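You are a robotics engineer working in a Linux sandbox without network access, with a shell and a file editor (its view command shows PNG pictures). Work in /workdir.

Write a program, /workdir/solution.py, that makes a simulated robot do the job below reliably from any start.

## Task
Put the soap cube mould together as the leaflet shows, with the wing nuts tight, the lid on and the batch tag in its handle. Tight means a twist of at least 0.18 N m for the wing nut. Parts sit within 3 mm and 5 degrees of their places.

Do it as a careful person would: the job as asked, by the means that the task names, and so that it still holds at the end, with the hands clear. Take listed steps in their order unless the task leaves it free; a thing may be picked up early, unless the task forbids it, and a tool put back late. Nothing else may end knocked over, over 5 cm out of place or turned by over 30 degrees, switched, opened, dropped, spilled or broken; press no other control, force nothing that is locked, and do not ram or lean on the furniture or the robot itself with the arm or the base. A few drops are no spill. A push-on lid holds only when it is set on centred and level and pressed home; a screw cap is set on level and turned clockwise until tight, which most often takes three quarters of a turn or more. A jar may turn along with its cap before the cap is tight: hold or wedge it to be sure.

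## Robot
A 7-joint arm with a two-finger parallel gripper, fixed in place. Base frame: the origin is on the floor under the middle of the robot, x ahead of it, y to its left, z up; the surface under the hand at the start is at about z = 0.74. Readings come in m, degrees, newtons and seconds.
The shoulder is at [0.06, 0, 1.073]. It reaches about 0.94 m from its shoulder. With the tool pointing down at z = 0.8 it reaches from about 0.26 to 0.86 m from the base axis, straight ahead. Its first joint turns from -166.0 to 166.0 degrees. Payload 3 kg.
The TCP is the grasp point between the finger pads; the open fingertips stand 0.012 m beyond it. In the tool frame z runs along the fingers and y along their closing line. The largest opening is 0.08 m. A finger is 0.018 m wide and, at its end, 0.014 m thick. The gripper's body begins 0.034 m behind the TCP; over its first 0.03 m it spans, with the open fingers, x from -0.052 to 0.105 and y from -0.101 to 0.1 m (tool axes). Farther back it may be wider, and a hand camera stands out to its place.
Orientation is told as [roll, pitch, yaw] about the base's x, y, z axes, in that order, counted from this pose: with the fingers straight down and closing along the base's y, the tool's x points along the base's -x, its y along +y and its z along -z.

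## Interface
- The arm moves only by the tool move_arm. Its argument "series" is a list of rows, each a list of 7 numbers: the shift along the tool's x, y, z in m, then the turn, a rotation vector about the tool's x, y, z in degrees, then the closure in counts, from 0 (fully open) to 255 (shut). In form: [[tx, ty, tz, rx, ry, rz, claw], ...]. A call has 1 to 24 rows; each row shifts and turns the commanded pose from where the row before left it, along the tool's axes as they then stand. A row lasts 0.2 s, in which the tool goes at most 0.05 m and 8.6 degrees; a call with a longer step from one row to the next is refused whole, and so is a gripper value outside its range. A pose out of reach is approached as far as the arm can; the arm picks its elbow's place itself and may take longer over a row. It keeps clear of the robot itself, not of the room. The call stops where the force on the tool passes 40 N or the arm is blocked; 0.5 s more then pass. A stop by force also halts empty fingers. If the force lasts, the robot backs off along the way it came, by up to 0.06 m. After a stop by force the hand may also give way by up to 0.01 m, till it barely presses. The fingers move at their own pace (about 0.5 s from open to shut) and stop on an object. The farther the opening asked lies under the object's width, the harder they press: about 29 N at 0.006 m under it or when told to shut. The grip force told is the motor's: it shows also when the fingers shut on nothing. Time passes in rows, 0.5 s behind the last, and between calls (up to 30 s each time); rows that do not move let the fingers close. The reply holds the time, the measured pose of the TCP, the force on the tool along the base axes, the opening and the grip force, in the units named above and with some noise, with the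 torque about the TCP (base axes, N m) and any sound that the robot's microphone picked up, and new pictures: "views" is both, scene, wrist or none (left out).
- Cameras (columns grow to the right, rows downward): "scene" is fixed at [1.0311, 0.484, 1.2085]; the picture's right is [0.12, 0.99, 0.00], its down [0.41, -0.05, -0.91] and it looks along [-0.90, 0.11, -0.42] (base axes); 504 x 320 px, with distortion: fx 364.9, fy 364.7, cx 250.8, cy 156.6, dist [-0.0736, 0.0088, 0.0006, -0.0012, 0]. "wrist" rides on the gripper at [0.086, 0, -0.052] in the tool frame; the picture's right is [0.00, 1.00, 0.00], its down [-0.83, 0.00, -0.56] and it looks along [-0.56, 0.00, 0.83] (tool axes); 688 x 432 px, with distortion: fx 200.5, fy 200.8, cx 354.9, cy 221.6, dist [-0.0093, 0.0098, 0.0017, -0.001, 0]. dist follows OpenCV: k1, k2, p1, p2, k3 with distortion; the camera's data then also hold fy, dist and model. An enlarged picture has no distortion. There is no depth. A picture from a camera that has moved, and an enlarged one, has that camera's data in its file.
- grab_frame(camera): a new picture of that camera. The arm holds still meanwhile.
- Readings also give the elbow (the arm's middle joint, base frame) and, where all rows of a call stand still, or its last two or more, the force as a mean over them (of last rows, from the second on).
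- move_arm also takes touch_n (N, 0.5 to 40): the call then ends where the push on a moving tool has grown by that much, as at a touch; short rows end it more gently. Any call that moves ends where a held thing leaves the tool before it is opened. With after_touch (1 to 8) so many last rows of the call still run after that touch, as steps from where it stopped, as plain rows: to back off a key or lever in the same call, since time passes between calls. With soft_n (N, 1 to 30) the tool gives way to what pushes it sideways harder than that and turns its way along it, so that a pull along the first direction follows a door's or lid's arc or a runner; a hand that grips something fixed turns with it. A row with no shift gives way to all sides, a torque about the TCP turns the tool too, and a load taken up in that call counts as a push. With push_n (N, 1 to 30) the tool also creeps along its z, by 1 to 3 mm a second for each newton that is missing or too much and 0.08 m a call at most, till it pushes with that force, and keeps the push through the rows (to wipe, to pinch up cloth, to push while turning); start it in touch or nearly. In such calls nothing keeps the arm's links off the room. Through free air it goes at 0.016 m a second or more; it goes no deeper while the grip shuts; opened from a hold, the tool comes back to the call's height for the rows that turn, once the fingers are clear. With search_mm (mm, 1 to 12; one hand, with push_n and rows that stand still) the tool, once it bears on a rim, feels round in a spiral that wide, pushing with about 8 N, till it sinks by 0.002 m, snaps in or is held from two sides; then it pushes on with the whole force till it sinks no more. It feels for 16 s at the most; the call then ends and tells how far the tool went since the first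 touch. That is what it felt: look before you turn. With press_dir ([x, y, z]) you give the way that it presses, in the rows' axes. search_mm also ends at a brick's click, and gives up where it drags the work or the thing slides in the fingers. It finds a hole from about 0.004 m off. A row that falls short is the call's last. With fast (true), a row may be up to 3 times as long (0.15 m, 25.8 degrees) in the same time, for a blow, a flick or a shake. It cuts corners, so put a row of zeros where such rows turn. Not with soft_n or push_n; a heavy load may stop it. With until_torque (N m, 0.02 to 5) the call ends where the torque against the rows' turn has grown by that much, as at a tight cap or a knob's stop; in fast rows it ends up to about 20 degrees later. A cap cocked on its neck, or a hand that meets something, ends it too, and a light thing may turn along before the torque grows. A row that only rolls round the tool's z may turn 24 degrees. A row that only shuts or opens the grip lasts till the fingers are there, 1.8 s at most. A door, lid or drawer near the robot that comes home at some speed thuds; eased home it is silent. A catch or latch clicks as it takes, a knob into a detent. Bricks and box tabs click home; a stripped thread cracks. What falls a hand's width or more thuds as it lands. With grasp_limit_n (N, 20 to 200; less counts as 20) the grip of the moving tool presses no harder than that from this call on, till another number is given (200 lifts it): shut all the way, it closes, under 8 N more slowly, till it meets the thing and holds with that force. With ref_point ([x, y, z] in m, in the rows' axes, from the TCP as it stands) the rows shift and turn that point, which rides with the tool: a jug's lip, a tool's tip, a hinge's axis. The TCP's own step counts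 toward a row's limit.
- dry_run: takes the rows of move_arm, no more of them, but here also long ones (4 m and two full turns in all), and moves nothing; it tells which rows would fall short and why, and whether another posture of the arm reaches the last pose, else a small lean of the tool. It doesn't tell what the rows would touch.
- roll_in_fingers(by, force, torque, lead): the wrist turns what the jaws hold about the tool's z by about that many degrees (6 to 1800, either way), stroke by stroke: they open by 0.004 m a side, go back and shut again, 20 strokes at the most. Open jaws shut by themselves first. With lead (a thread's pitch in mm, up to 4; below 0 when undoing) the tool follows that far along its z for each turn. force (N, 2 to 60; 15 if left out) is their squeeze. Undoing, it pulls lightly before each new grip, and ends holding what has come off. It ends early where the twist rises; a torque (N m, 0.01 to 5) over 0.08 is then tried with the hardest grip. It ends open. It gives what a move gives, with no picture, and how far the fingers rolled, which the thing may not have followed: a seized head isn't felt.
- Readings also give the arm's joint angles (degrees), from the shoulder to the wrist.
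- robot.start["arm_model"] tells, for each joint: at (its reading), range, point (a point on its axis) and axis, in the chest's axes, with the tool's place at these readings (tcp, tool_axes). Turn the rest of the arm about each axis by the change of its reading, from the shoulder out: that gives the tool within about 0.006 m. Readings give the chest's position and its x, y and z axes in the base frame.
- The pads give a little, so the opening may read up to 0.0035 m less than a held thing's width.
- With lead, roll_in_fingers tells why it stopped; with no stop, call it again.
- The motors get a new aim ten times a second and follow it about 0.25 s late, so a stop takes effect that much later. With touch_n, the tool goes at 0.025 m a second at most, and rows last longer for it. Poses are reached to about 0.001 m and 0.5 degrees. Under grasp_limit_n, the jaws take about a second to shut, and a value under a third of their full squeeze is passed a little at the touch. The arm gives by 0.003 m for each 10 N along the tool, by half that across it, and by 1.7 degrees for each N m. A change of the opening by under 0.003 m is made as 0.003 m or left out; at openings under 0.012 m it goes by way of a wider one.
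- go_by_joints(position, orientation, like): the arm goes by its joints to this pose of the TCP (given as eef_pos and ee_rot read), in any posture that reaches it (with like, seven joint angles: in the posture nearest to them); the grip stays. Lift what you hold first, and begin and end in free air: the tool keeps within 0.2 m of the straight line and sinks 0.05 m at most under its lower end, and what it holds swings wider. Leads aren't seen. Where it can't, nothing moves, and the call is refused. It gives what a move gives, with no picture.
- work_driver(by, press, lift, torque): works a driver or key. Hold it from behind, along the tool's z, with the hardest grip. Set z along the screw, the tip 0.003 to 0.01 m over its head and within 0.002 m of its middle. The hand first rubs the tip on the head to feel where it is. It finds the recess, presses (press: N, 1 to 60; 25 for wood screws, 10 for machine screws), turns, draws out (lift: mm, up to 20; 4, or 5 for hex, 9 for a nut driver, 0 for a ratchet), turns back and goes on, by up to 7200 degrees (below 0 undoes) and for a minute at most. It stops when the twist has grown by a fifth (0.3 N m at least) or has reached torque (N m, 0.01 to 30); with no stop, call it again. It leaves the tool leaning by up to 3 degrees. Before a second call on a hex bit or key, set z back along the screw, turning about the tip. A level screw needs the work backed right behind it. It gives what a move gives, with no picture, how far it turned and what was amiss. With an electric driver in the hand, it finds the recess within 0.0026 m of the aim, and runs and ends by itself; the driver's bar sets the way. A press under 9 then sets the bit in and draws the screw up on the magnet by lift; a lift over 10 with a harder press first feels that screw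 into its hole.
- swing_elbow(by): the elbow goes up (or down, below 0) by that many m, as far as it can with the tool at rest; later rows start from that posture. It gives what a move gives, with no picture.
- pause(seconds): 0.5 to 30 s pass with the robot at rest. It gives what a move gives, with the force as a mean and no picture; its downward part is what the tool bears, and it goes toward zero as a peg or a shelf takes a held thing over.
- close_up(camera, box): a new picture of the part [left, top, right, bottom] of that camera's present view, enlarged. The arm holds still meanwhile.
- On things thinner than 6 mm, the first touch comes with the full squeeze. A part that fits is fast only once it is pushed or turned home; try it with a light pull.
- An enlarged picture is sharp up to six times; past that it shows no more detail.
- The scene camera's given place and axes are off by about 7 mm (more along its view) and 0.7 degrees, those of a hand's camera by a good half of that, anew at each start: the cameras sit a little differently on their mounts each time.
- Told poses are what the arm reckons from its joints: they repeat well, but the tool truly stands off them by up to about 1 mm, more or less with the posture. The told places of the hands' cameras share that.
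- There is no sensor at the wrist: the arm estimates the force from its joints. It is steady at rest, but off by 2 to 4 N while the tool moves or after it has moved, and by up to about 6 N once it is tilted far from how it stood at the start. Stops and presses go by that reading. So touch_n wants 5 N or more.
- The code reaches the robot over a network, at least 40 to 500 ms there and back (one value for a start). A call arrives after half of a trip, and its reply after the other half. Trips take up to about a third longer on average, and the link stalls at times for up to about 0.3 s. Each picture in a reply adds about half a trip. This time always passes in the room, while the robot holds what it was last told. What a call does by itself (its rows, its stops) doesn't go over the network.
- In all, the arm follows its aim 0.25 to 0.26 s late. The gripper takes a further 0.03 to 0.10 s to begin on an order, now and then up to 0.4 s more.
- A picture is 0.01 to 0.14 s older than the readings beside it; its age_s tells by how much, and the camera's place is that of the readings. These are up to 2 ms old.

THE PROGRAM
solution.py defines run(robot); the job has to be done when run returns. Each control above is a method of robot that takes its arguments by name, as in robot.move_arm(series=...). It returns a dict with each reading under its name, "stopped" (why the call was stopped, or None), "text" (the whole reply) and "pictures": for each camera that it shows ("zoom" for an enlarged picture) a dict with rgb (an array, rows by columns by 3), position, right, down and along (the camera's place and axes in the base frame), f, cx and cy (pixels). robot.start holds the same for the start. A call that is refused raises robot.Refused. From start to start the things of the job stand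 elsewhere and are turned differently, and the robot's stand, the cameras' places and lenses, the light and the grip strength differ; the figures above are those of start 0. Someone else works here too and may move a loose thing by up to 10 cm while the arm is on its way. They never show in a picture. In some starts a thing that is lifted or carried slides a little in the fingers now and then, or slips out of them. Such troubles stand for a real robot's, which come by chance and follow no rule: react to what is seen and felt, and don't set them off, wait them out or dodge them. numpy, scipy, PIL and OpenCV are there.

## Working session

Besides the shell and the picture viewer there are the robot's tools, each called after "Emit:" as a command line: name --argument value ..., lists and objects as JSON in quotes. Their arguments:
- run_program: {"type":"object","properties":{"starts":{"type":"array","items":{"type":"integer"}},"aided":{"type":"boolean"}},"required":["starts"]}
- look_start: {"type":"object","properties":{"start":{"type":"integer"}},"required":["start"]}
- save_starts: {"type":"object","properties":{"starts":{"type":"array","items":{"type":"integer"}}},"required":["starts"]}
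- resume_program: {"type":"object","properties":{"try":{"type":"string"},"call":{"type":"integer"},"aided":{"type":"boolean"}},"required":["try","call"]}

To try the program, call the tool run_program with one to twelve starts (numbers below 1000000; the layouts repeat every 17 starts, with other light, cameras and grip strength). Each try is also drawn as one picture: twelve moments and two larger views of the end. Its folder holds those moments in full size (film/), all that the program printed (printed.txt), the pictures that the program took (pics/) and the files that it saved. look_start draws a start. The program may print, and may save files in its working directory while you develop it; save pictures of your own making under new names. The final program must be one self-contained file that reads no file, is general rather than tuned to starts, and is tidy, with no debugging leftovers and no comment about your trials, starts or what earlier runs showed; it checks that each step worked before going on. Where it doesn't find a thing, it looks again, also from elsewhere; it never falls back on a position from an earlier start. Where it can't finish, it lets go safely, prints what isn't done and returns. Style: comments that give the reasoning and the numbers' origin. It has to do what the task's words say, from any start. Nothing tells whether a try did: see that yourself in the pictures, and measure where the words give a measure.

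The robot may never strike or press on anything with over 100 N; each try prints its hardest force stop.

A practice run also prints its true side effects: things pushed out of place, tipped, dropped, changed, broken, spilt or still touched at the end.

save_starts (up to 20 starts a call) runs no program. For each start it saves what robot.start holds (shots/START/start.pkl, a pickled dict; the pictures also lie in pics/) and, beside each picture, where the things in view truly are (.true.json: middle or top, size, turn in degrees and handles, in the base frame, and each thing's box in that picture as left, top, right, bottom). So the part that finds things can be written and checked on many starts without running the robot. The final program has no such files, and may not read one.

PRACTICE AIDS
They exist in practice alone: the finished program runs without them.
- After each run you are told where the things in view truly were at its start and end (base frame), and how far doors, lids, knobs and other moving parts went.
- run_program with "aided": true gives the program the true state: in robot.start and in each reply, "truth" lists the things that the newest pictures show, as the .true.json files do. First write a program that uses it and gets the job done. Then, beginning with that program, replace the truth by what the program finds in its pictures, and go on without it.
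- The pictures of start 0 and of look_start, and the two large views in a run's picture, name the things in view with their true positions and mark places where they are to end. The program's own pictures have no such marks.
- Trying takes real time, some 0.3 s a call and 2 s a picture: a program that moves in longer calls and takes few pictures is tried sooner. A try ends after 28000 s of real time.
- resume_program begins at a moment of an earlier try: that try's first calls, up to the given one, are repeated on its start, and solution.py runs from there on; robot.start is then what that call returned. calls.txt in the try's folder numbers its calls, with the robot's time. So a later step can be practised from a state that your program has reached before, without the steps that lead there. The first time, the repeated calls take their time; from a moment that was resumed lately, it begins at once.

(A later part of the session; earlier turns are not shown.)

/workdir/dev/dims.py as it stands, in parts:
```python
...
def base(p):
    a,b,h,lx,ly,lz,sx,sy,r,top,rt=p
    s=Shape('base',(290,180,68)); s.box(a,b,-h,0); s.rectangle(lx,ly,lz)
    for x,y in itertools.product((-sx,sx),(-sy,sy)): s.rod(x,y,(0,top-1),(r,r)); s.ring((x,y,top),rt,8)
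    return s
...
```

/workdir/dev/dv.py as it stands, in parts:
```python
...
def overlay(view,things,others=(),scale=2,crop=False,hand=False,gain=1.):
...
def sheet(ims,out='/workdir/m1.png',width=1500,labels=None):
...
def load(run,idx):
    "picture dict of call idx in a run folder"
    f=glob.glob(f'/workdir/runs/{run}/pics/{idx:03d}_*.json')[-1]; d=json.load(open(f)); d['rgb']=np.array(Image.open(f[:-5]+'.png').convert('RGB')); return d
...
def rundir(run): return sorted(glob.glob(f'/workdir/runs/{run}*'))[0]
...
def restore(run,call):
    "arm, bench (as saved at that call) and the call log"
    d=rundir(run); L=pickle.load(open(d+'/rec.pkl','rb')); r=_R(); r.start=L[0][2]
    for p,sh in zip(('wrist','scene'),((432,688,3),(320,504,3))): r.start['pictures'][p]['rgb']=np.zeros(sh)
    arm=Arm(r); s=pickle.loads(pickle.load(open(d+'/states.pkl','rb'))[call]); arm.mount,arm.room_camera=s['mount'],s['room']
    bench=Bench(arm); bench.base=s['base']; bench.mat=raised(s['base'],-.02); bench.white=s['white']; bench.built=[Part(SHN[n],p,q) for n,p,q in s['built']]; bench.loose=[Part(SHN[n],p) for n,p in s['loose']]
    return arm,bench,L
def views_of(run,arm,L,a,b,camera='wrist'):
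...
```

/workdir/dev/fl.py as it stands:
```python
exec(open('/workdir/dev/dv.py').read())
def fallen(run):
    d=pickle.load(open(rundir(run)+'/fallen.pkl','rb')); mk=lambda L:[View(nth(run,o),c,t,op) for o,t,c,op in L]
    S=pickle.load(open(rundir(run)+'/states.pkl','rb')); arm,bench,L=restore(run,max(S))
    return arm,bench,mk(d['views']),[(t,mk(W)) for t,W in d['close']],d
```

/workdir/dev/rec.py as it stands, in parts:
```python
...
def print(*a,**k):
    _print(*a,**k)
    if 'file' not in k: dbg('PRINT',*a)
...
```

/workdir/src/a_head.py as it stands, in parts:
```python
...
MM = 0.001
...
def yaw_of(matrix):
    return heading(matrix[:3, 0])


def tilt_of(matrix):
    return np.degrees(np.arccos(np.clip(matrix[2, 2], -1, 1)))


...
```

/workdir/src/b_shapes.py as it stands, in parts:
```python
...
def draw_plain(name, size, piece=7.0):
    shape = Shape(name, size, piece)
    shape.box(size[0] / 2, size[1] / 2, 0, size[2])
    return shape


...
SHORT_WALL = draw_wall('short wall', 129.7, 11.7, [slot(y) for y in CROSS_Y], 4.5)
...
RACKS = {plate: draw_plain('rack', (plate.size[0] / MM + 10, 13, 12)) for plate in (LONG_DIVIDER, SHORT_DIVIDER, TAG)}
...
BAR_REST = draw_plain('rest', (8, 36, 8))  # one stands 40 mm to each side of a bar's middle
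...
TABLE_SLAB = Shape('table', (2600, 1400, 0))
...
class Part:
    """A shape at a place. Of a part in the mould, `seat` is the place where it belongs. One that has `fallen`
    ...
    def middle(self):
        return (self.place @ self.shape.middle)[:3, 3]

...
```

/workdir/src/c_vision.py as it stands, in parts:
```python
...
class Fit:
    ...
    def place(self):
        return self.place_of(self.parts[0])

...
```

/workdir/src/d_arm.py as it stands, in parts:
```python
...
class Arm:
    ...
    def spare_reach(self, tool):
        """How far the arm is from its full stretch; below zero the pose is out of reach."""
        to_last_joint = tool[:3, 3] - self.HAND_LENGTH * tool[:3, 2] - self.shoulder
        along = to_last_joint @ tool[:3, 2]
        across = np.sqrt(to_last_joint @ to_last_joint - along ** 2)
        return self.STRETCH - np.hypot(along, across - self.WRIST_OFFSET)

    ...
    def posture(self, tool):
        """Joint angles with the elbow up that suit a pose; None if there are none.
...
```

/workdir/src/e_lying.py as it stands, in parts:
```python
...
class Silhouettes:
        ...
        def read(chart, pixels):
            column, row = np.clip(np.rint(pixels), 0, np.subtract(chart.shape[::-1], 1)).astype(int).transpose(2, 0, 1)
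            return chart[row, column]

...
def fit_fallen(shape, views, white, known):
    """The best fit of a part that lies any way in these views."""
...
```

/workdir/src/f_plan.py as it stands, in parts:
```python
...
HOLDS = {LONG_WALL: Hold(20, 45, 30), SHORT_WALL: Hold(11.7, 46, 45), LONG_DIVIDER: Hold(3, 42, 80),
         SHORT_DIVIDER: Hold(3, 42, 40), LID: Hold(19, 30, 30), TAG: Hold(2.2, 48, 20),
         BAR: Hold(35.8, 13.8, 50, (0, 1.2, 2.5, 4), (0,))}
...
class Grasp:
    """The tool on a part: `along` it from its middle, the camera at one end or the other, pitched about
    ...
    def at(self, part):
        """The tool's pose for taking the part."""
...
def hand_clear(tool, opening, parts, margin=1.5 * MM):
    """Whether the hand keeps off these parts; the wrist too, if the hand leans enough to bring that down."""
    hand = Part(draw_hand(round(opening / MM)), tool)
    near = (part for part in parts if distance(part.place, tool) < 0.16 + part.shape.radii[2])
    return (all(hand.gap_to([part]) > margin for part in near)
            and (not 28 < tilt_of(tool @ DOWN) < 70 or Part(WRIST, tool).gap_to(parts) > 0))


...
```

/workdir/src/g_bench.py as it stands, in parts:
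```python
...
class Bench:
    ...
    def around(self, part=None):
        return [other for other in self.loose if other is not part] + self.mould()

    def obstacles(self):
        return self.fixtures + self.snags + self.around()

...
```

```bash
cd /workdir; cat src/e_lying.py; sed -n 1,400p src/i_nuts.py
```

```text
# ------------------------------------------------------------------------- parts that have fallen

# The base's two colours. The tag's face is a deeper yellow than its top edge.
BOARD, LINING = draw_plain('board', (290, 180, 16.5)), draw_plain('liner', (200, 120, LINER))
FACE_TONES = {**TONES, TAG: (0.13, -0.87, -0.04), BOARD: TONES[BASE], LINING: (0, 0, 0), NUT: STEEL}
HANDLE_MIDDLE, HANDLE_SIZE = np.array([(0, 0, 5), (92, 19, 26)]) * MM  # from the lid's middle


class Silhouettes:
    """Scores the ways that a part may lie, by how much of its colour it covers and by the edges on its outline.

    The part is taken for a plain box. Of the lid only the handle has a colour.
    """

    def __init__(self, shape, views, white, known):
        self.shape = shape
        centre, size = (HANDLE_MIDDLE, HANDLE_SIZE) if shape is LID else (0, shape.size)
        points, normals = [], []  # patches of the box's faces; a normal's length is its patch's area
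        for axis, side in itertools.product(range(3), (-1, 1)):
            counts = np.where(np.arange(3) == axis, 1, np.minimum(np.ceil(size / 0.012), 8))
            grid = np.array(list(itertools.product(*((np.arange(count) + 0.5) / count - 0.5 for count in counts))))
            grid[:, axis] = side / 2
            points.append(centre + grid * size)
            normals.append(np.tile(np.eye(3)[axis] * side * np.prod(size) / size[axis] / len(grid), (len(grid), 1)))
        drawing, every = (shape, 3) if shape is LID else (draw_plain('box', size / MM, 25), 1)
        self.points, self.normals, self.outline, self.reaches = (np.float32(each) for each in (
            np.concatenate(points), np.concatenate(normals), apply(inv(shape.middle), drawing.points)[::every], drawing.reaches[::every]))
        self.charts = [self._charts(view, white, known) for view in views]

    def _charts(self, view, white, known):
        """What each pixel gives for being covered, and for lying on the outline."""
        per_mm = view.per_mm(view.ground(view.extent / 2, TABLE + 0.03))
        tone = np.subtract(FACE_TONES[self.shape], (0, 0, 0.3))  # most faces get less light than the top
        alike = np.minimum(2 * likeness(cv2.GaussianBlur(view.rgb, None, 0.7), tone, white, 0.09, 0.6), 1).astype(np.float32)
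        # The colour says little where a known part has it too, or in a patch that is wider than any part.
        explained = np.zeros_like(alike)
        base = next(part for part in known if part.shape is BASE)
        for part in [Part(BOARD, raised(base.place, -BOARD.size[2])), Part(LINING, base.place), *known]:
            pixels = view.project(part.corners())
            if part is not base and np.abs(pixels).max() < 5 * view.extent[0]:
                same = np.linalg.norm(np.subtract(FACE_TONES[part.shape], tone)[:2]) < 0.1
                cv2.fillConvexPoly(explained, cv2.convexHull(np.rint(pixels).astype(np.int32)), int(same))
        explained = np.maximum(ndimage.maximum_filter(explained, int(4 * per_mm) + 1),
                               ndimage.grey_opening(ndimage.median_filter(alike, 3), int(65 * per_mm)))
        shows = view.shows(np.stack(np.meshgrid(*map(np.arange, view.extent)), axis=-1))
        cover = (alike * (1 - 0.85 * explained) - 0.5 * (1 - alike)) * shows
        return view, cv2.GaussianBlur(cover, None, 2.5 * per_mm) * shows, view.edge_chart(per_mm, 1.5) * shows

    def scores(self, middles, rotations):
        """In square metres of well coloured face; an edge is worth a strip of 6 mm."""
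        rotations, middles = np.float32(rotations.as_matrix()).transpose(0, 2, 1), np.float32(middles[:, None])
        points, outline, total = self.points @ rotations + middles, self.outline @ rotations + middles, 0

        def read(chart, pixels):
            column, row = np.clip(np.rint(pixels), 0, np.subtract(chart.shape[::-1], 1)).astype(int).transpose(2, 0, 1)
            return chart[row, column]

        for view, cover, edges in self.charts:
            areas = np.maximum(np.sum(self.normals @ rotations * unit(view.eye - middles), axis=-1), 0)
            pixels = view.project(outline)
            along = (view.project(outline + self.reaches @ rotations) - pixels) @ (1, 1j)
            agreement = np.real(-np.conj(along ** 2) / np.abs(along ** 2 + 1e-9) * read(edges, pixels))
            total += np.sum(read(cover, view.project(points)) * areas, axis=1) + 0.04 * agreement @ np.linalg.norm(self.reaches, axis=1)
        # Its lowest point lies between the table and the top of the mould.
        lowest = outline[..., 2].min(axis=1)
        return total / len(self.charts) - 0.1 * np.abs(lowest - np.clip(lowest, TABLE, TABLE + 0.085))

    def places(self):
        """Places that differ by 8 mm or more, the best first.

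        6000 are strewn over the coloured pixels. The better ones then try random steps, which shrink from 12 mm to 1 mm.
        """
        random, middles = np.random.default_rng(0), []
        for view, cover, _ in self.charts:
            weights = np.maximum(cover.ravel().astype(float) - 0.1, 1e-9)
            rows, columns = np.unravel_index(random.choice(cover.size, 6000 // len(self.charts), p=weights / weights.sum()), cover.shape)
            middles.extend(view.ground(np.c_[columns, rows], TABLE + random.uniform(0.005, 0.11, len(rows))))
        middles, count = np.array(middles), len(middles)
        rolls = random.normal(0, 15, count) if self.shape is LID else random.uniform(0, 180, count)
        rotations = Rotation.from_euler('ZYX', np.c_[random.uniform(0, 180, count), random.normal(0, 20, count), rolls], degrees=True)
        scores = self.scores(middles, rotations)
        for generation, reach in enumerate(np.geomspace(0.012, 0.001, 40)):
            count = max(40, int(300 * 0.85 ** generation))
            tries = 1200 // count
            parents = np.repeat(np.argsort(-scores)[:count], tries)
            steps = random.normal(0, reach, (len(parents), 6)) * (random.random((len(parents), 6)) < 0.5)
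            steps[::tries] = 0
            middles = middles[parents] + rotations[parents].apply(steps[:, :3] * (1.5, 1, 1))
            rotations = rotations[parents] * Rotation.from_rotvec(steps[:, 3:] / self.shape.radii)
            scores = self.scores(middles, rotations)
            fittest = scores.reshape(count, tries).argmax(axis=1) + np.arange(count) * tries
            middles, rotations, scores = middles[fittest], rotations[fittest], scores[fittest]
        found = []
        for index in np.argsort(-scores):
            place = pose(middles[index], rotations[index].as_matrix()) @ inv(self.shape.middle)
            corners = apply(place, self.shape.corners())
            if all(np.linalg.norm(corners[:, None] - other, axis=2).min(axis=1).max() > 0.008 for other in found):
                found.append(corners)
                yield place


def ink_on(tag, views, white):
    """How much print shows where a tag at this place has its first line; its foot is blank."""
    line, ink = apply(tag, np.array([[(x, 0, z) for x in range(-32, 33)] for z in range(34, 48)]) * MM), 0
    for view in views:
        colours = view.sample(view.project(line))
        paper = ndimage.grey_closing(colours, (7, 7, 1))
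        ink += np.sum(likeness(paper, FACE_TONES[TAG], white, 0.2, 1.0) * (1 - colours[..., 1] / (paper[..., 1] + 1)))
    return ink


def flips_of(shape, place, views, white):
    """The ways round that a part may have within one box. Grooves and slots tell them apart in a fit; the bar is
    alike on both sides."""
    flips = [place @ shape.middle @ flip @ inv(shape.middle) for flip in (np.eye(4), *(turn(axis, 180) for axis in 'zxy'))]
    if shape is TAG:
        return [max(flips, key=lambda flip: ink_on(flip, views, white))]
    return [max(flips, key=lambda flip: flip[2, 2])] if shape in (BAR, LID) else flips


def fit_fallen(shape, views, white, known):
    """The best fit of a part that lies any way in these views."""
    spread, fits = np.r_[np.full(3, 0.004), np.degrees(0.004 / shape.radii)], []
    for box in itertools.islice(Silhouettes(shape, views, white, known).places(), 4):
        for place in flips_of(shape, box, views, white):
            for search in ((0.008, 0.003, 0.003, 0, 0, 0), None, None):
                fit = Fit(views, [Freedom([Part(shape, place)], spread, search, place @ shape.middle)], known)
                place = fit.place
            fits.append(fit)
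    return max(fits, key=lambda fit: fit.merit_of(fit.parts))


# ----------------------------------------------------------------------------------------- wing nuts

WING_SPAN, WING_WIDEST, HUB_WIDTH = 0.033, 14.4 * MM, 16.6 * MM  # the span, its height over the foot; the hub
PITCH = 1.25 * MM  # of an M8 thread
HAND_BODY = draw_hand(0).points[draw_hand(0).points[:, 2] < -0.03]
SWINGS = (0, 30, -30, 60, -60, 90, -90, 120, -120, 150, -150, 180)


class NutGrasp:
    """The tool on a nut that lies any way. The jaws close on the wings' tips or across the hub, and the hand
    leans by `pitch` about their line, to the side where the nut's top leans by `tilt`.

    For the last of the arm's reach, they may come `askew` and take only the nearest 8 mm, which is mostly a wing.
    """

    def __init__(self, nut, on_hub, side, pitch, end, askew=None):
        self.on_hub, self.pitch, self.hull = on_hub, pitch, apply(nut.place, NUT_HULL)
        # Only a grasp along a line of the nut that is about level holds it as it lies.
        slopes = np.degrees(np.arcsin(np.abs(nut.place[2, :2])))
        self.level = slopes[on_hub] <= max(27, slopes.min()) and askew is None
        width, height = (HUB_WIDTH, 6 * MM) if on_hub else (WING_SPAN, WING_WIDEST)
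        touched = apply(nut.place, (0, 0, height) + np.outer((-0.5, 0.5), np.eye(3)[on_hub]) * width)
        frame = standing(touched.mean(axis=0), heading(nut.place[:3, on_hub]) + side + (askew or 0))
        across = apply(inv(frame), self.hull)[:, 1]
        self.frame, self.width = frame @ shift(y=(across.min() + across.max()) / 2), np.ptp(across)
        self.tilt = np.degrees(np.arctan2(frame[:3, 0] @ nut.place[:3, 2], nut.place[2, 2]))
        # The fingers' lowest corner goes 5 mm under what they touch; 3 mm over it the pads' middle is beside that corner.
        deepest = max(touched[:, 2].min() - 5 * MM, self.hull[:, 2].min()) - frame[2, 3]
        slope = np.tan(np.radians(max(pitch, 1)))
        beside = (min(3 * MM / slope, 2 * FINGER_SIDE) - 3 * MM * slope) / 2
        self.tool = (self.frame @ shift(beside, 0, deepest) @ turn('y', pitch) @ shift(-FINGER_SIDE, 0, FINGER_END)
                     @ turn('z', end) @ DOWN)
        if askew is not None:
            sideways, _, depths = apply(inv(self.tool), self.hull).T
            self.tool = self.tool @ shift(z=min(0, depths[np.abs(sideways) < FINGER_SIDE].min(initial=1) + 8 * MM - FINGER_END))

    def carried(self, spot, swing, tipping):
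        """The motion that tips nut and tool about the jaws' line, swings them round, and lowers them onto a spot."""
        motion = turn('z', yaw_of(self.frame) + swing) @ turn('y', tipping) @ inv(self.frame)
        corners = apply(self.tool, [(side * FINGER_SIDE, 0, FINGER_END) for side in (-1, 1)])
        return shift(*spot) @ shift(z=-apply(motion, np.r_[self.hull, corners])[:, 2].min()) @ motion


def nut_grasps(nut, askew=None):
    return [NutGrasp(nut, *choice, askew) for choice in itertools.product((0, 1), (90, -90), range(0, 51, 5), (0, 180))]


class NutFitter:
    """Stands the wing nuts up, starts them on their studs, and runs them down."""
    STROKE = 210       # degrees: half a turn, and the 30 that the open fingers need to reach the wings
    STROKE_START = -170  # the last joint's angle at the start of a stroke; it ends 80 degrees from its other stop
    PLAY = 0.009       # m by which the jaws are wider than a nut that they come down on
    TWIST = 0.4        # N m: the 0.18 asked for, and the 0.2 by which the reading can be off

    def __init__(self, arm, bench):
        self.arm, self.bench = arm, bench
        self.started = None  # the seat whose stud has a nut that isn't tight yet

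    # Taking a nut

    def fits_there(self, tool, width, nut):
        return (self.bench.ground.headroom(apply(tool, HAND_BODY)) > 3 * MM
                and hand_clear(tool, width + self.PLAY, self.bench.around(nut) + self.bench.snags) and self.arm.reaches(tool))

    def upright_grasp(self, nut, place, grasp):
        """The tool's pose for taking a nut that stands at this place; None if the hand has no room."""
        tools = (upright(place) @ way @ grasp for way in BOTH_WAYS)
        return max((tool for tool in tools if self.fits_there(tool, WING_SPAN, nut)), key=self.arm.wrist_room, default=None)

    def roomy_spots(self, nut, grasp):
        """Bare spots where this grasp has room however a standing nut is turned; the roomiest come first."""
        ground = self.bench.ground
        best = np.argsort(0.1 * np.linalg.norm(ground.bare - nut.place[:3, 3], axis=1) - np.minimum(ground.room, 0.08))
        roomy = (spot for spot in ground.bare[best[::4]]
                 if all(self.upright_grasp(nut, standing(spot, yaw), grasp) is not None for yaw in range(0, 180, 30)))
        return list(itertools.islice(roomy, 16))

    def plan_righting(self, nut, spots):
        """How to take a nut with the hand leaning one way and set it on its foot leaning the other way.

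        Let go at under 50 degrees, a nut falls onto its foot; 25 leaves room for error. One that lies on its
        wings, at 123 degrees, is too far over for that. It is first laid on its side, and that exactly, or it
        rocks back.
        Returns the grasp, the tool's pose for setting it down, and the spot.
        """
        def miss(grasp, back):
            left = abs(grasp.tilt - grasp.pitch - back)
            return 8 * abs(left - 92) if abs(grasp.tilt) > 108 else left

        def cost(choice):
            grasp, back = choice
            return 0.7 * miss(*choice) + 9 * max(miss(*choice) - 25, 0) + grasp.pitch + 0.6 * abs(back) + 10 * grasp.on_hub

        grasps = [grasp for grasp in nut_grasps(nut) if grasp.level and self.fits_there(grasp.tool, grasp.width, nut)]
        choices = [choice for choice in itertools.product(grasps, range(-45, 51, 5)) if miss(*choice) < 42]
        for (grasp, back), spot, swing in itertools.product(sorted(choices, key=cost), spots, SWINGS):
            setting = grasp.carried(spot, swing, -grasp.pitch - back) @ grasp.tool
            if self.fits_there(setting, grasp.width, nut):
                dbg('  right nut', grasp.width * 1e3, 'tilt', grasp.tilt, 'leans', grasp.pitch, back, 'swing', swing, spot * 1e3)
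                return grasp, setting, spot
        return None

    def plan_shift(self, nut, spots):
        """How to carry a nut, lying as it does, to where the hand has the room and reach to lean far over it."""
        grasps = sorted(nut_grasps(nut), key=lambda grasp: (not grasp.level, grasp.pitch))
        grasps += [grasp for askew in (0, 10, -10, 20, -20, 30, -30, 45) for grasp in nut_grasps(nut, askew)]
        takings = list(itertools.islice((grasp for grasp in grasps if self.fits_there(grasp.tool, grasp.width, nut)), 4))
        leaning = [grasp for grasp in grasps[::-1] if grasp.level and grasp.tilt > 0 and grasp.pitch >= 35]
        for then, spot, swing, grasp in itertools.product(leaning, spots, SWINGS, takings):
            carried = grasp.carried(spot, swing, 0)
            # The nut may settle 10 degrees off.
            later = [shift(*spot) @ turn('z', off) @ shift(*-spot) @ carried @ then.tool for off in (-10, 10)]
            if all(self.fits_there(tool, then.width, nut) for tool in later) and self.fits_there(carried @ grasp.tool, grasp.width, nut):
                dbg('  shift nut', grasp.width * 1e3, 'tilt', grasp.tilt, 'leans', grasp.pitch, 'then', then.pitch, 'swing', swing, spot * 1e3)
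                return grasp, carried @ grasp.tool, spot
        return None

    def grip(self, nut, tool, width):
        """Comes down on a nut until the fingers are there or meet the ground, and lifts it."""
        arm = self.arm
        arm.travel(raised(tool, 0.05), tool)
        arm.jaws(0.06)
        level = standing(apply(nut.place, NUT_MIDDLE[:3, 3]), 0)
        slide = Freedom([nut], (0.002, 0.002, 0, 0, 0, 3), (0.004, 0.004, 0, 0, 0, 8), level)
        fit = Fit([arm.look(level[:3, 3] + 0.03 * np.r_[np.eye(3), -np.eye(3)])], [slide], self.bench.around(nut))
        dbg('  over nut', mmdeg(slide.step), fit.support)
        if fit.support < 0.5:
            raise Trouble('a wing nut is not where it was')
        tool = slide.motion @ tool
        arm.jaws(width + self.PLAY)
        if arm.move(raised(tool, 0.025)):
            raise Trouble('the hand met something over a wing nut')
        if not arm.move(raised(tool, 0.005), speed=0.025, touch_n=6):
            arm.move(tool, speed=0.006, touch_n=6)
        dbg('  at nut', mmdeg(to_step(inv(tool) @ arm.tool)), arm.force)
        arm.grip(width + self.PLAY)
        self.bench.loose.remove(nut)
        arm.move(raised(arm.aim, 0.025), speed=0.04)
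        dbg('  lifted', arm.opening * 1e3, arm.force)
        if arm.opening < MM:
            raise Trouble('the fingers missed the wing nut')

    def move(self, nut, grasp, setting, spot):
        arm = self.arm
        self.grip(nut, grasp.tool, grasp.width)
        arm.travel(raised(setting, 0.02), setting)
        if not arm.move(raised(setting, 0.004), speed=0.025, touch_n=6):
            arm.move(raised(setting, -0.003), speed=0.006, touch_n=5)
        dbg('  set down', mmdeg(to_step(inv(setting) @ arm.tool)), arm.force)
        arm.release()
        arm.move(raised(arm.aim, 0.03), speed=0.06)
        nut = self.bench.measure_nut(spot)
        if nut is None:
            raise Trouble('a wing nut is not where it was set down')
        self.bench.loose.append(nut)

    def take(self, grasp):
        """Lifts a nut that stands on its foot with this grasp; if there is none, one is first set down that way."""
        bench = self.bench
        if not any(part.shape is NUT for part in bench.loose):
            bench.survey(with_nuts=True)
        for _ in range(6):
            nuts = sorted((part for part in bench.loose if part.shape is NUT), key=lambda nut: tilt_of(nut.place))
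            for nut in nuts:
                tool = self.upright_grasp(nut, nut.place, grasp) if tilt_of(nut.place) < 5 else None
                if tool is not None:
                    return self.grip(nut, tool, WING_SPAN)
            plans = ((nut, planner(nut, self.roomy_spots(nut, grasp)))
                     for planner in (self.plan_righting, self.plan_shift) for nut in nuts)
            nut, plan = next(((nut, plan) for nut, plan in plans if plan), (None, None))
            if nut is None:
                raise Trouble('the hand finds no room at a wing nut' if nuts else 'no wing nut was found')
            self.move(nut, *plan)
        raise Trouble('a wing nut would not stand')

    # On the stud

    def plan_start(self, stud):
        """The grasp on the wings' tips, and the yaws through which it can turn the nut on this stud.

        At the end of its reach the hand has to lean outward, which leaves less of a turn.
        """
        yaws = self.arm.bearing(stud[:3, 3]) - np.arange(self.STROKE_START, 100, 6)
        for pitch in (0, 8, 12, 16, 20):
            # The tips lie 10 mm deep on the pads, or as deep as a leaning finger gets over the ground.
            grasp = shift(z=WING_WIDEST) @ turn('y', -pitch) @ shift(z=FINGER_END - (10 - pitch / 8) * MM) @ DOWN
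            reached = [yaw for yaw in yaws if self.arm.reaches(standing(stud[:3, 3], yaw) @ shift(z=0.008) @ grasp)]
            if len(reached) > 16:
                return turn('z', -90) @ grasp, reached[0] + 90, reached[-1] + 90
        raise Trouble('a stud is out of reach')

    def start(self, seat):
        """Sets a nut on its stud and turns it in the grip till the thread has taken."""
        arm, bench = self.arm, self.bench
        grasp, first, last = self.plan_start(bench.base @ seat.place)
        dbg('===== nut', seat.place[:2, 3], 'pitch', tilt_of(grasp @ DOWN), 'yaws', first, last, 't', arm.reply['t'])
        self.take(grasp)
        if not arm.holds(WING_SPAN):
            raise Trouble('the fingers missed the tips of the wings')
        in_hand = inv(grasp)

        def tool_over(base, height, yaw):
            return standing(apply(base @ seat.place, (0, 0, height)), yaw) @ inv(in_hand)

        base, in_hand = bench.bring(NUT, in_hand, inv(bench.base) @ tool_over(bench.base, seat.entry + 0.008, first) @ in_hand)
        dbg('  in hand', mmdeg(to_step(grasp @ in_hand)))
        arm.move(tool_over(base, seat.entry + 0.002, first), speed=0.04, rest=1)
        arm.move(tool_over(base, seat.entry - 0.005, first), speed=0.006, touch_n=6)
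        dbg('  on stud', mmdeg(to_step(inv(standing((base @ seat.place)[:3, 3], first)) @ arm.tool @ in_hand)), arm.force)
        height = (inv(base @ seat.place) @ arm.tool @ in_hand)[2, 3]
        lead = PITCH * (first - last) / 360
        arm.move(tool_over(base, height - 0.0005, first))
        arm.follow([tool_over(base, height - 0.0005 - lead * part, first + part * (last - first))
                    for part in np.linspace(0, 1, round((first - last) / 7))[1:]], rest=1)
        dbg('  turned ', mmdeg(to_step(inv(standing((base @ seat.place)[:3, 3], last)) @ arm.tool @ in_hand)), arm.force, arm.torque)
        dbg('  pull', arm.move(raised(arm.aim, 0.002), rest=2), mmdeg(to_step(inv(standing((base @ seat.place)[:3, 3], last)) @ arm.tool @ in_hand)), arm.force, arm.move(raised(arm.aim, -0.0015), rest=1))
        arm.release()
        arm.move(arm.within_reach(raised(arm.aim, 0.03)), speed=0.08)

    def run_down(self, stud, wings, height):
        """Drives the nut with the open fingers astride its hub, as with a key. True once it takes the full twist."""
        arm = self.arm
        bearing = arm.bearing(stud)

        def tool(height, yaw, lean):
            """The tool leans about the height at which it meets the wings."""
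            frame = standing(stud + (0, 0, WING_WIDEST), bearing) @ turn('y', -lean)
            return frame @ standing((0, 0, height - WING_WIDEST), yaw - bearing) @ DOWN

        # Down, the fingers end over the seated hub; up, they clear the wings of a nut that has just taken.
        down, up = HUB_HEIGHT * MM + FINGER_END, 0.046
        lean = next((lean for lean in range(15) if arm.reaches(tool(down, bearing, lean))), 15)
        last = bearing - self.STROKE_START - self.STROKE
        yaw = last + 50 + (wings - last - 50) % 180
        arm.travel(tool(up, yaw, lean))
        arm.jaws(HUB_WIDTH + 0.0034)
        tight, free_strokes = False, (height - 1.5 * MM) / (PITCH / 2)
        for stroke in range(16):
            if arm.move(tool(down, yaw, lean), speed=0.025, touch_n=8):
                break
            # A stop takes effect 0.25 s late, so the strokes that may meet the bar go slowly.
            if arm.roll(yaw - last, pace=23.5 if stroke < free_strokes else 4, until_torque=self.TWIST):
                # A stop at speed can be a jolt: the twist is tried again slowly, from clear of the wings.
                arm.roll(-10)
                dbg('  free', arm.torque, tool_yaw(arm.tool))
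                tight = bool(arm.roll(36, pace=1.5, until_torque=self.TWIST))
                dbg('  tight', tight, 'stroke', stroke, 'lean', lean, arm.torque, arm.force, tool_yaw(arm.tool), arm.opening * 1e3)
                break
            yaw = last + self.STROKE
            arm.move(tool(down, last + 5, lean), tool(up, last + 5, lean))
            arm.roll(5 - self.STROKE, rest=1)
        arm.move(arm.aim @ turn('z', -8), arm.aim @ turn('z', -8) @ shift(z=-0.03))
        return tight

    def put_in(self, seat):
        bench = self.bench
        if self.started is not seat:
            self.start(seat)
            self.started = seat
        tight = False
        for _ in range(5):
            stud = (bench.base @ seat.place)[:3, 3]
            nut = bench.measure_nut(stud + NUT_MIDDLE[:3, 3], stud[2] + np.array([0, 0.004, 0.008]))
            if nut is None or np.linalg.norm(nut.place[:2, 3] - stud[:2]) > 0.008:
                self.started = None
                raise Trouble('a wing nut has come off its stud')
            # The camera puts a seated nut 0.8 mm high.
            height = nut.place[2, 3] - stud[2] - 0.8 * MM
            if tight and height < MM:
                bench.built.append(Part(NUT, standing(seat.place[:3, 3], yaw_of(inv(bench.base) @ nut.place)), seat.place))
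                return
            tight = self.run_down(np.r_[nut.place[:2, 3], stud[2]], yaw_of(nut.place), height)
        raise Trouble('a wing nut would not come tight')
```

```bash
cd /workdir; cat dev/dv.py | cut -c1-200; cat dev/x_boot.py | cut -c1-220; cat dev/build.py | cut -c1-200; cat dev/t47.py | cut -c1-220
```

```text
import sys,pickle,glob,json,time,os
for f in sorted(glob.glob('/workdir/src/*.py')): exec(compile(open(f).read(),f,'exec'))
from PIL import Image, ImageDraw
np.set_printoptions(precision=2,suppress=True,linewidth=170)
MT=pose((.086,-.0016,-.0518),Rotation.from_matrix(np.array([[0,1,0],[-.827,0,-.5622],[-.5622,0,.827]]).T).as_matrix())
def overlay(view,things,others=(),scale=2,crop=False,hand=False,gain=1.):
    im=cv2.resize(np.clip(view.rgb*gain,0,255).astype(np.uint8),None,fx=scale,fy=scale,interpolation=cv2.INTER_CUBIC)
    if hand and len(view.hand):
        u,v=np.meshgrid(np.arange(0,view.extent[0],4),np.arange(0,view.extent[1],4)); uv=np.c_[u.ravel(),v.ravel()]
        P=apply(view.camera,np.c_[(uv-view.centre)/view.focal,np.ones(len(uv))])
        for q in uv[view.hidden(P,view.hand)]: cv2.circle(im,tuple(int(a) for a in (q+.5)*scale),1,(255,0,255),-1)
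    e=Edges(view,things,others,.001) if things else None
    if e is not None and len(e.points):
        g,w=e.match(np.zeros(len(e.points)),np.hypot(1,.4*MM/e.pixel_size))
        for p,n,ww in zip(e.pixels,e.normals,w):
            t=np.array([n[1],-n[0]])*2.5/scale; a=((p-t+.5)*scale-.5)*16; b=((p+t+.5)*scale-.5)*16
            cv2.line(im,tuple(int(x) for x in a),tuple(int(x) for x in b),(0,255,0) if ww>.5 else (255,255,0) if ww>.15 else (255,0,0),1,cv2.LINE_AA,4)
        if crop:
            lo=np.maximum((e.pixels.min(0)-15)*scale,0).astype(int); hi=((e.pixels.max(0)+15)*scale).astype(int); im=im[lo[1]:hi[1],lo[0]:hi[0]]
    return im
def sheet(ims,out='/workdir/m1.png',width=1500,labels=None):
    x=y=h=0; pos=[]
    for i in ims:
        if x+i.shape[1]>width and x>0: x=0;y+=h+3;h=0
        pos.append((x,y)); x+=i.shape[1]+3; h=max(h,i.shape[0])
    W=Image.new('RGB',(max(p[0]+i.shape[1] for p,i in zip(pos,ims)),y+h)); d=ImageDraw.Draw(W)
    for k,(p,i) in enumerate(zip(pos,ims)):
        W.paste(Image.fromarray(np.ascontiguousarray(i).astype(np.uint8)),p)
        if labels: d.text((p[0]+2,p[1]+2),str(labels[k]),fill=(255,255,0))
    W.save(out)
def mmdeg(step): return np.array(step)*[1e3,1e3,1e3,1,1,1]
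def dbg(*a): print(*a)
def load(run,idx):
    "picture dict of call idx in a run folder"
    f=glob.glob(f'/workdir/runs/{run}/pics/{idx:03d}_*.json')[-1]; d=json.load(open(f)); d['rgb']=np.array(Image.open(f[:-5]+'.png').convert('RGB')); return d
def zooms(run): return [int(os.path.basename(f)[:3]) for f in sorted(glob.glob(f'/workdir/runs/{run}/pics/*_zoom.json'))]
def pics(run): return [int(os.path.basename(f)[:3]) for f in sorted(glob.glob(f'/workdir/runs/{run}/pics/*.json'))]
SHN={s.name:s for s in (BASE,LONG_WALL,SHORT_WALL,LONG_DIVIDER,SHORT_DIVIDER,BAR,LID,TAG,NUT)}
def rundir(run): return sorted(glob.glob(f'/workdir/runs/{run}*'))[0]
def nth(run,k):
    f=sorted(glob.glob(rundir(run)+'/pics/*_zoom.json'),key=lambda f:int(os.path.basename(f).split('_')[0]))[k]; d=json.load(open(f)); d['rgb']=np.array(Image.open(f[:-5]+'.png').convert('RGB')); retu
def fits(run): return pickle.load(open(rundir(run)+'/fits.pkl','rb'))
def refit(run,k):
    "views, freedoms, others of a recorded fit"
    f=fits(run)[k]; P=[Part(SHN[n],p) for n,p in f['parts']]; V=[View(nth(run,o),c,t,op) for o,c,t,op in f['views']]
    return V,[Freedom([P[i] for i in idx],sp,se,pv,None if v is None else V[v]) for idx,sp,se,pv,v,_ in f['freedoms']],[Part(SHN[n],p) for n,p in f['others']]
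def show_fit(fit,scale=1.5,gain=1.2,crop=False):
    return [overlay(v,[Part(p.shape,fit.place_of(p,v)) for p in fit.parts],fit.others,scale=scale,gain=gain,crop=crop) for v in fit.views]
SURVEY={s:(f'013_start{s}' if s in (1,2,5,6,7) else f'014_start{s}') for s in range(17)}
def survey(s):
    run=SURVEY[s]; d=pickle.load(open(rundir(run)+'/survey.pkl','rb'))
    d['views']=[View(nth(run,o),c,t,op) for o,t,c,op in d['views']]; return d
SH={'long mould wall':LONG_WALL,'short mould wall':SHORT_WALL,'long divider':LONG_DIVIDER,'short divider':SHORT_DIVIDER,'clamp bar':BAR,'mould lid':LID,'batch tag':TAG,'wing nut':NUT}
def true_parts(s):
    th={}
    for t in survey_truth(s): th[(t['name'],tuple(t['centre']))]=t
    for c in ('scene','wrist'):
        for t in json.load(open(f'/workdir/shots/{s}/pics/000_{c}.true.json'))['things']: th[(t['name'],tuple(t['centre']))]=t
    out=[]
    for t in th.values():
        if t['name'] in SH:
            sh=SH[t['name']]; p=Part(sh,standing(np.array(t['centre'])-(0,0,sh.size[2]/2),t['yaw']-(90 if sh is BAR else 0))); p.t=t
            if not any(q.shape is sh and distance(q.place,p.place)<.003 for q in out): out.append(p)
    return out
def survey_truth(s): return pickle.load(open(rundir(SURVEY[s])+'/survey.pkl','rb'))['truth']
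class _R: pass
def restore(run,call):
    "arm, bench (as saved at that call) and the call log"
    d=rundir(run); L=pickle.load(open(d+'/rec.pkl','rb')); r=_R(); r.start=L[0][2]
    for p,sh in zip(('wrist','scene'),((432,688,3),(320,504,3))): r.start['pictures'][p]['rgb']=np.zeros(sh)
    arm=Arm(r); s=pickle.loads(pickle.load(open(d+'/states.pkl','rb'))[call]); arm.mount,arm.room_camera=s['mount'],s['room']
    bench=Bench(arm); bench.base=s['base']; bench.mat=raised(s['base'],-.02); bench.white=s['white']; bench.built=[Part(SHN[n],p,q) for n,p,q in s['built']]; bench.loose=[Part(SHN[n],p) for n,p in s['
    return arm,bench,L
def views_of(run,arm,L,a,b,camera='wrist'):
    out=[]; w=.08
    for i,(n,k,r) in enumerate(L[:b+1]):
        w=r.get('gripper_width',w)
        if i>=a and n=='close_up' and k['camera']==camera:
            p=nth(run,r['pictures']['zoom']['ordinal'])
            if camera=='wrist': t=told_camera(p)@inv(arm.told_mount); out.append(View(p,t@arm.mount,t,w))
            else: out.append(View(p,arm.room_camera))
    return out

def add_fixtures(run,arm,bench,L):
    S=pickle.load(open(rundir(run)+'/states.pkl','rb')); k=min(S); s=pickle.loads(S[k]); V=views_of(run,arm,L,0,k)
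    if len(V)>40 or not s['built']==[]: pass
    V=[v for v in V if abs(tilt_of(v.tool@DOWN)-20)<1 and v.eye[2]>1.09][-5:] if not s['built'] else V
    floor=raised(s['base'],-.02); bench.mat=floor
    mat,bench.table=find_mat_and_table(V,floor@FIELD_MIDDLE,FIELD,bench.white); bench.fixtures=[mat,bench.table]
    for n,p in s['loose']:
        sh=SHN[n]; foot=raised(p,floor[2,3]-p[2,3])
        if sh in RACKS: bench.fixtures.append(Part(RACKS[sh],foot))
        elif sh is BAR: bench.fixtures+=[Part(BAR_REST,foot@shift(x)) for x in (-.04,.04)]
def boot(robot):
    st=_pk.loads(EMB['start']); now=robot.start
    robot.start=st; 
    for p,sh in zip(('wrist','scene'),((432,688,3),(320,504,3))): st['pictures'][p]['rgb']=np.zeros(sh)
    arm=Arm(robot); arm._read(now); arm.aim=arm.tool
    d=_pk.loads(EMB['state']); arm.mount,arm.room_camera,arm.claw=d['mount'],d['room'],d['claw']
    S={s.name:s for s in (BASE,LONG_WALL,SHORT_WALL,LONG_DIVIDER,SHORT_DIVIDER,BAR,LID,TAG,NUT)}
    bench=Bench(arm); bench.base=d['base']; bench.mat=raised(d['base'],-.02); bench.white=d['white']; bench.built=[Part(S[n],p,s) for n,p,s in d['built']]; bench.loose=[Part(S[n],p) for n,p in d['loose'] if n!='wing nut'
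    for p,f in zip([q for q in bench.loose],[f for (n,_),f in zip(d['loose'],d.get('fallen',[False]*99)) if n!='wing nut']): p.fallen=f
    for n,size,p in _pk.loads(EMB['fixtures']):
        sh=TABLE_SLAB if n=='table' else BAR_REST if n=='rest' else next(r for r in RACKS.values() if abs(r.size[0]-size[0])<.001) if n=='rack' else draw_plain(n,size/MM,25)
        bench.fixtures.append(Part(sh,p))
    bench.table=bench.fixtures[1]; bench.mat=raised(bench.fixtures[0].place,MAT_THICKNESS)@shift(y=.0615); bench.mat[2,3]=bench.base[2,3]-.02
    return arm,bench,[*WALLS_AND_DIVIDERS,*BARS,*NUTS,*LID_AND_TAG][-d['left']:]
def run(robot):
    arm,bench,todo=boot(robot)
    try: work(arm,bench,todo)
    except Trouble as e: print('Stopped',e,len(todo))
    let_go(arm)
"""build.py [extra.py] [--embed name=file.pkl] : dev build (with recorder); build.py --final : clean build"""
import sys,glob,re,base64,zlib,pickle
src=''.join(open(f).read() for f in sorted(glob.glob('/workdir/src/*.py')))
if '--final' in sys.argv:
    out=[l for l in src.split('\n') if not l.strip().startswith('dbg(')]
    src='\n'.join(out).rstrip('\n')+'\n'
else:
    src+='\nimport base64 as _b64, zlib as _zl\nEMB={}\n'
    for f in sys.argv[1:]:
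        if '=' in f:
            n,p=f.split('=')
            if ':' in p: p,k=p.split(':'); raw=pickle.load(open(p,'rb'))[int(k)]
            else: raw=open(p,'rb').read()
            src+=f"EMB[{n!r}]=_zl.decompress(_b64.b64decode({base64.b64encode(zlib.compress(raw)).decode()!r}))\n"
        else: src+='\n'+open(f).read()
    src+=open('/workdir/dev/rec.py').read()
compile(src,'solution.py','exec'); open('/workdir/solution.py','w').write(src)
exec(open('/workdir/dev/fl.py').read())
import os
cache=pickle.load(open('/tmp/fallen_cache.pkl','rb')) if os.path.exists('/tmp/fallen_cache.pkl') else {}
def dbg(*a): 
    if '====' in a[0]: print('  ',a[0][6:],*[round(float(x),1) if isinstance(x,float) else x for x in a[2:]],end=' ')
for run in sorted(glob.glob('/workdir/runs/049*')+glob.glob('/workdir/runs/050*'))[int(sys.argv[1])::2]:
    run=os.path.basename(run); arm,bench,V,C,d=fallen(run); keep=list(bench.loose)
    S=pickle.load(open(rundir(run)+'/states.pkl','rb')); s=pickle.loads(S[min(S)])
    mat,bench.table=find_mat_and_table(V[:5],bench.mat@FIELD_MIDDLE,FIELD,bench.white); bench.fixtures=[mat,bench.table]
    for n,p in s['loose']:
        sh=SHN[n]; foot=raised(p,bench.mat[2,3]-p[2,3])
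        if sh in RACKS: bench.fixtures.append(Part(RACKS[sh],foot))
        elif sh is BAR: bench.fixtures+=[Part(BAR_REST,foot@shift(x)) for x in (-.04,.04)]
    B=Builder(arm,bench)
    for i,(t,W) in enumerate(C):
        if not W or t['name'] not in SH: continue
        sh=SH[t['name']]; f=f'/tmp/fc_{run}_{i}.npy'
        if not os.path.exists(f): np.save(f,fit_fallen(sh,W,bench.white,bench.around()).place)
        part=Part(sh,np.load(f),fallen=True)
        seat=next(s for s in [*WALLS_AND_DIVIDERS,*BARS,*LID_AND_TAG][::-1] if s.shape is sh); t0=time.time()
        print(run[9:],sh.name,'tilt %.0f'%tilt_of(part.place),'rel',(apply(inv(bench.base),part.middle())*1e3).round(),'r %.2f'%np.linalg.norm(part.middle()[:2]-(.06,0)),end=' ')
        pl=plan(arm,part,HOLDS[sh],bench.base@seat.place,seat.ways,seat.entry,bench.obstacles())
        if pl: g=pl[0]; print('DIRECT',round(g.along*1e3),g.pitch,g.roll,round(g.height*1e3),end=' ')
        else:
            if not (B.plan_lay_out(part) or B.plan_drag(part)): print('NONE',end=' ')
        print('%.0fs'%(time.time()-t0),flush=True)
```

```bash
cd /workdir; cat dev/rec.py | cut -c1-260; cat >> dev/dv.py <<'E'
def restore2(run,call=None):
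    "with the saved fixtures; call = last state at or before it"
    S=pickle.load(open(rundir(run)+'/states.pkl','rb')); k=max(c for c in S if call is None or c<=call); arm,bench,L=restore(run,k); s=pickle.loads(S[k])
    for p,f in zip(bench.loose,s['fallen']): p.fallen=f
    for n,size,p in s['fixtures']:
        sh=TABLE_SLAB if n=='table' else BAR_REST if n=='rest' else next(r for r in RACKS.values() if abs(r.size[0]-size[0])<.001) if n=='rack' else draw_plain(n,size/MM,25)
        bench.fixtures.append(Part(sh,p))
    bench.table=bench.fixtures[1]
    return arm,bench,L
E
cat > /tmp/a.py <<'E'
exec(open('/workdir/dev/dv.py').read())
arm,bench,L=restore2('052_start3',430)
print(bench.table.place[:3,3]*1e3,yaw_of(bench.table.place),bench.base[:3,3]*1e3)
for p in bench.loose: print(p.shape.name,(p.middle()*1e3).round(),round(tilt_of(p.place)),p.fallen)
V=views_of('052_start3',arm,L,412,421); bench.loose=[p for p in bench.loose if not p.fallen]
fit=fit_fallen(SHORT_WALL,V,bench.white,bench.around()); part=Part(SHORT_WALL,fit.place,fallen=True); print(part.place,part.middle())
hold=HOLDS[SHORT_WALL]
for end in (0,180):
  for pitch in (0,-12,12):
    g=Grasp(hold,0,end,pitch,0,0); t=g.at(part); print(end,pitch,t[:3,3]*1e3,t[:3,2],arm.spare_reach(t),arm.posture(t),[o.shape.name for o in bench.obstacles() if not hand_clear(t,g.opening,[o])])
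sheet([overlay(v,[part],scale=.75) for v in V])
E
python3 /tmp/a.py
```

```text
# ---- development recorder (not part of the final program)
import pickle as _pk, traceback as _tb, time as _tm
class Recorder:
    def __init__(s,robot):
        s.r=robot; s.Refused=robot.Refused; s.start=robot.start; s.log=[('start',{},s._strip(robot.start))]; s.n=0; s.fits=[]
    def _strip(s,rep):
        d=dict(rep); d['pictures']={k:{a:b for a,b in p.items() if a!='rgb'} for k,p in rep.get('pictures',{}).items()}; return d
    def __getattr__(s,name):
        def f(**k):
            try: rep=getattr(s.r,name)(**k)
            except s.r.Refused as e:
                s.log.append((name,k,{'refused':str(e)})); raise
            for p in rep.get('pictures',{}).values(): p['ordinal']=s.n; s.n+=1
            s.log.append((name,k,s._strip(rep))); return rep
        return f
    def save(s): _pk.dump(s.log,open('rec.pkl','wb')); _pk.dump(s.fits,open('fits.pkl','wb'))
_REC=None
def dbg(*a):
    np.set_printoptions(precision=2,suppress=True,linewidth=200)
    if a and a[0] is _QUIET: return
    with open('dbg.txt','a') as f: print(f'[{len(_REC.log)-1}|{len(_REC.fits)-1}]',*[round(float(x),2) if isinstance(x,(float,np.floating)) else x for x in a],file=f)
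_print=print
def print(*a,**k):
    _print(*a,**k)
    if 'file' not in k: dbg('PRINT',*a)
def mmdeg(step): return np.array(step)*[1e3,1e3,1e3,1,1,1]
_vi=View.__init__
def _v(self,picture,camera,tool=None,opening=0.): _vi(self,picture,camera,tool,opening); self.ordinal=picture.get('ordinal'); self._o=opening; self._t=tool
View.__init__=_v
_fi=Fit.__init__
def _f(self,views,freedoms,others=()):
    _fi(self,views,freedoms,others)
    nm=lambda L:[(t.shape.name,t.place.copy()) for t in L]
    _REC.fits.append(dict(parts=nm(self.parts),views=[(v.ordinal,v.camera.copy(),v._t,v._o) for v in views],others=nm(others),support=self.support,call=len(_REC.log)-1,
        freedoms=[([self.parts.index(p) for p in f.parts],f.spread,f.search,f.pivot,None if f.view is None else views.index(f.view),f.step) for f in freedoms]))
Fit.__init__=_f
_inner=run
def run(robot):
    global _REC
    _REC=Recorder(robot); t0=_tm.time()
    try: _inner(_REC)
    except Exception: print(_tb.format_exc()[-700:])
    finally: _REC.save(); print('real s',round(_tm.time()-t0),'cpu',round(_tm.process_time()))
def save_state(arm,bench,todo):
    _STATES[len(_REC.log)-1]=_pk.dumps(dict(mount=arm.mount,room=arm.room_camera,base=bench.base,white=bench.white,built=[(p.shape.name,p.place,p.seat) for p in bench.built],loose=[(p.shape.name,p.place) for p in bench.loose],fallen=[p.fallen for p in bench.lo
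    _pk.dump(_STATES,open('states.pkl','wb')); return _QUIET
_STATES={}; _QUIET=object()
[537.83 401.33 739.76] 0.05738114349965586 [115.26 677.23 768.76]
lid [-188.  718.  767.] 0 False
clamp bar [112. 481. 762.] 0 False
batch tag [482. 489. 774.] 0 False
short divider [382. 607. 771.] 0 False
short divider [339. 608. 771.] 0 False
short divider [422. 607. 771.] 0 False
short divider [299. 609. 771.] 0 False
long divider [412. 709. 771.] 0 False
long divider [413. 752. 771.] 0 False
clamp bar [112. 481. 772.] 0 False
short wall [275. 604. 777.] 92 True
[[-1.    0.   -0.    0.61]
 [-0.    0.    1.    0.38]
 [ 0.    1.   -0.    0.75]
 [ 0.    0.    0.    1.  ]] [0.61 0.4  0.75]
0 0 [611.48 425.94 746.01] [ 0. -1.  0.] -0.12092847725446965 None ['table']
0 -12 [611.48 425.94 746.01] [-0.2  -0.98  0.  ] -0.15511089231188713 None ['table']
0 12 [611.48 425.94 746.01] [ 0.21 -0.98  0.  ] -0.08242362577520823 None ['mat', 'table']
180 0 [611.48 425.94 746.01] [ 0. -1.  0.] -0.12092847725446965 None ['mat', 'table', 'rack', 'batch tag']
180 -12 [611.48 425.94 746.01] [-0.2  -0.98  0.  ] -0.15511089231188724 None ['mat', 'table', 'rack', 'batch tag']
180 12 [611.48 425.94 746.01] [ 0.21 -0.98  0.  ] -0.08242362577520812 None ['mat', 'table', 'rack', 'batch tag']
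```

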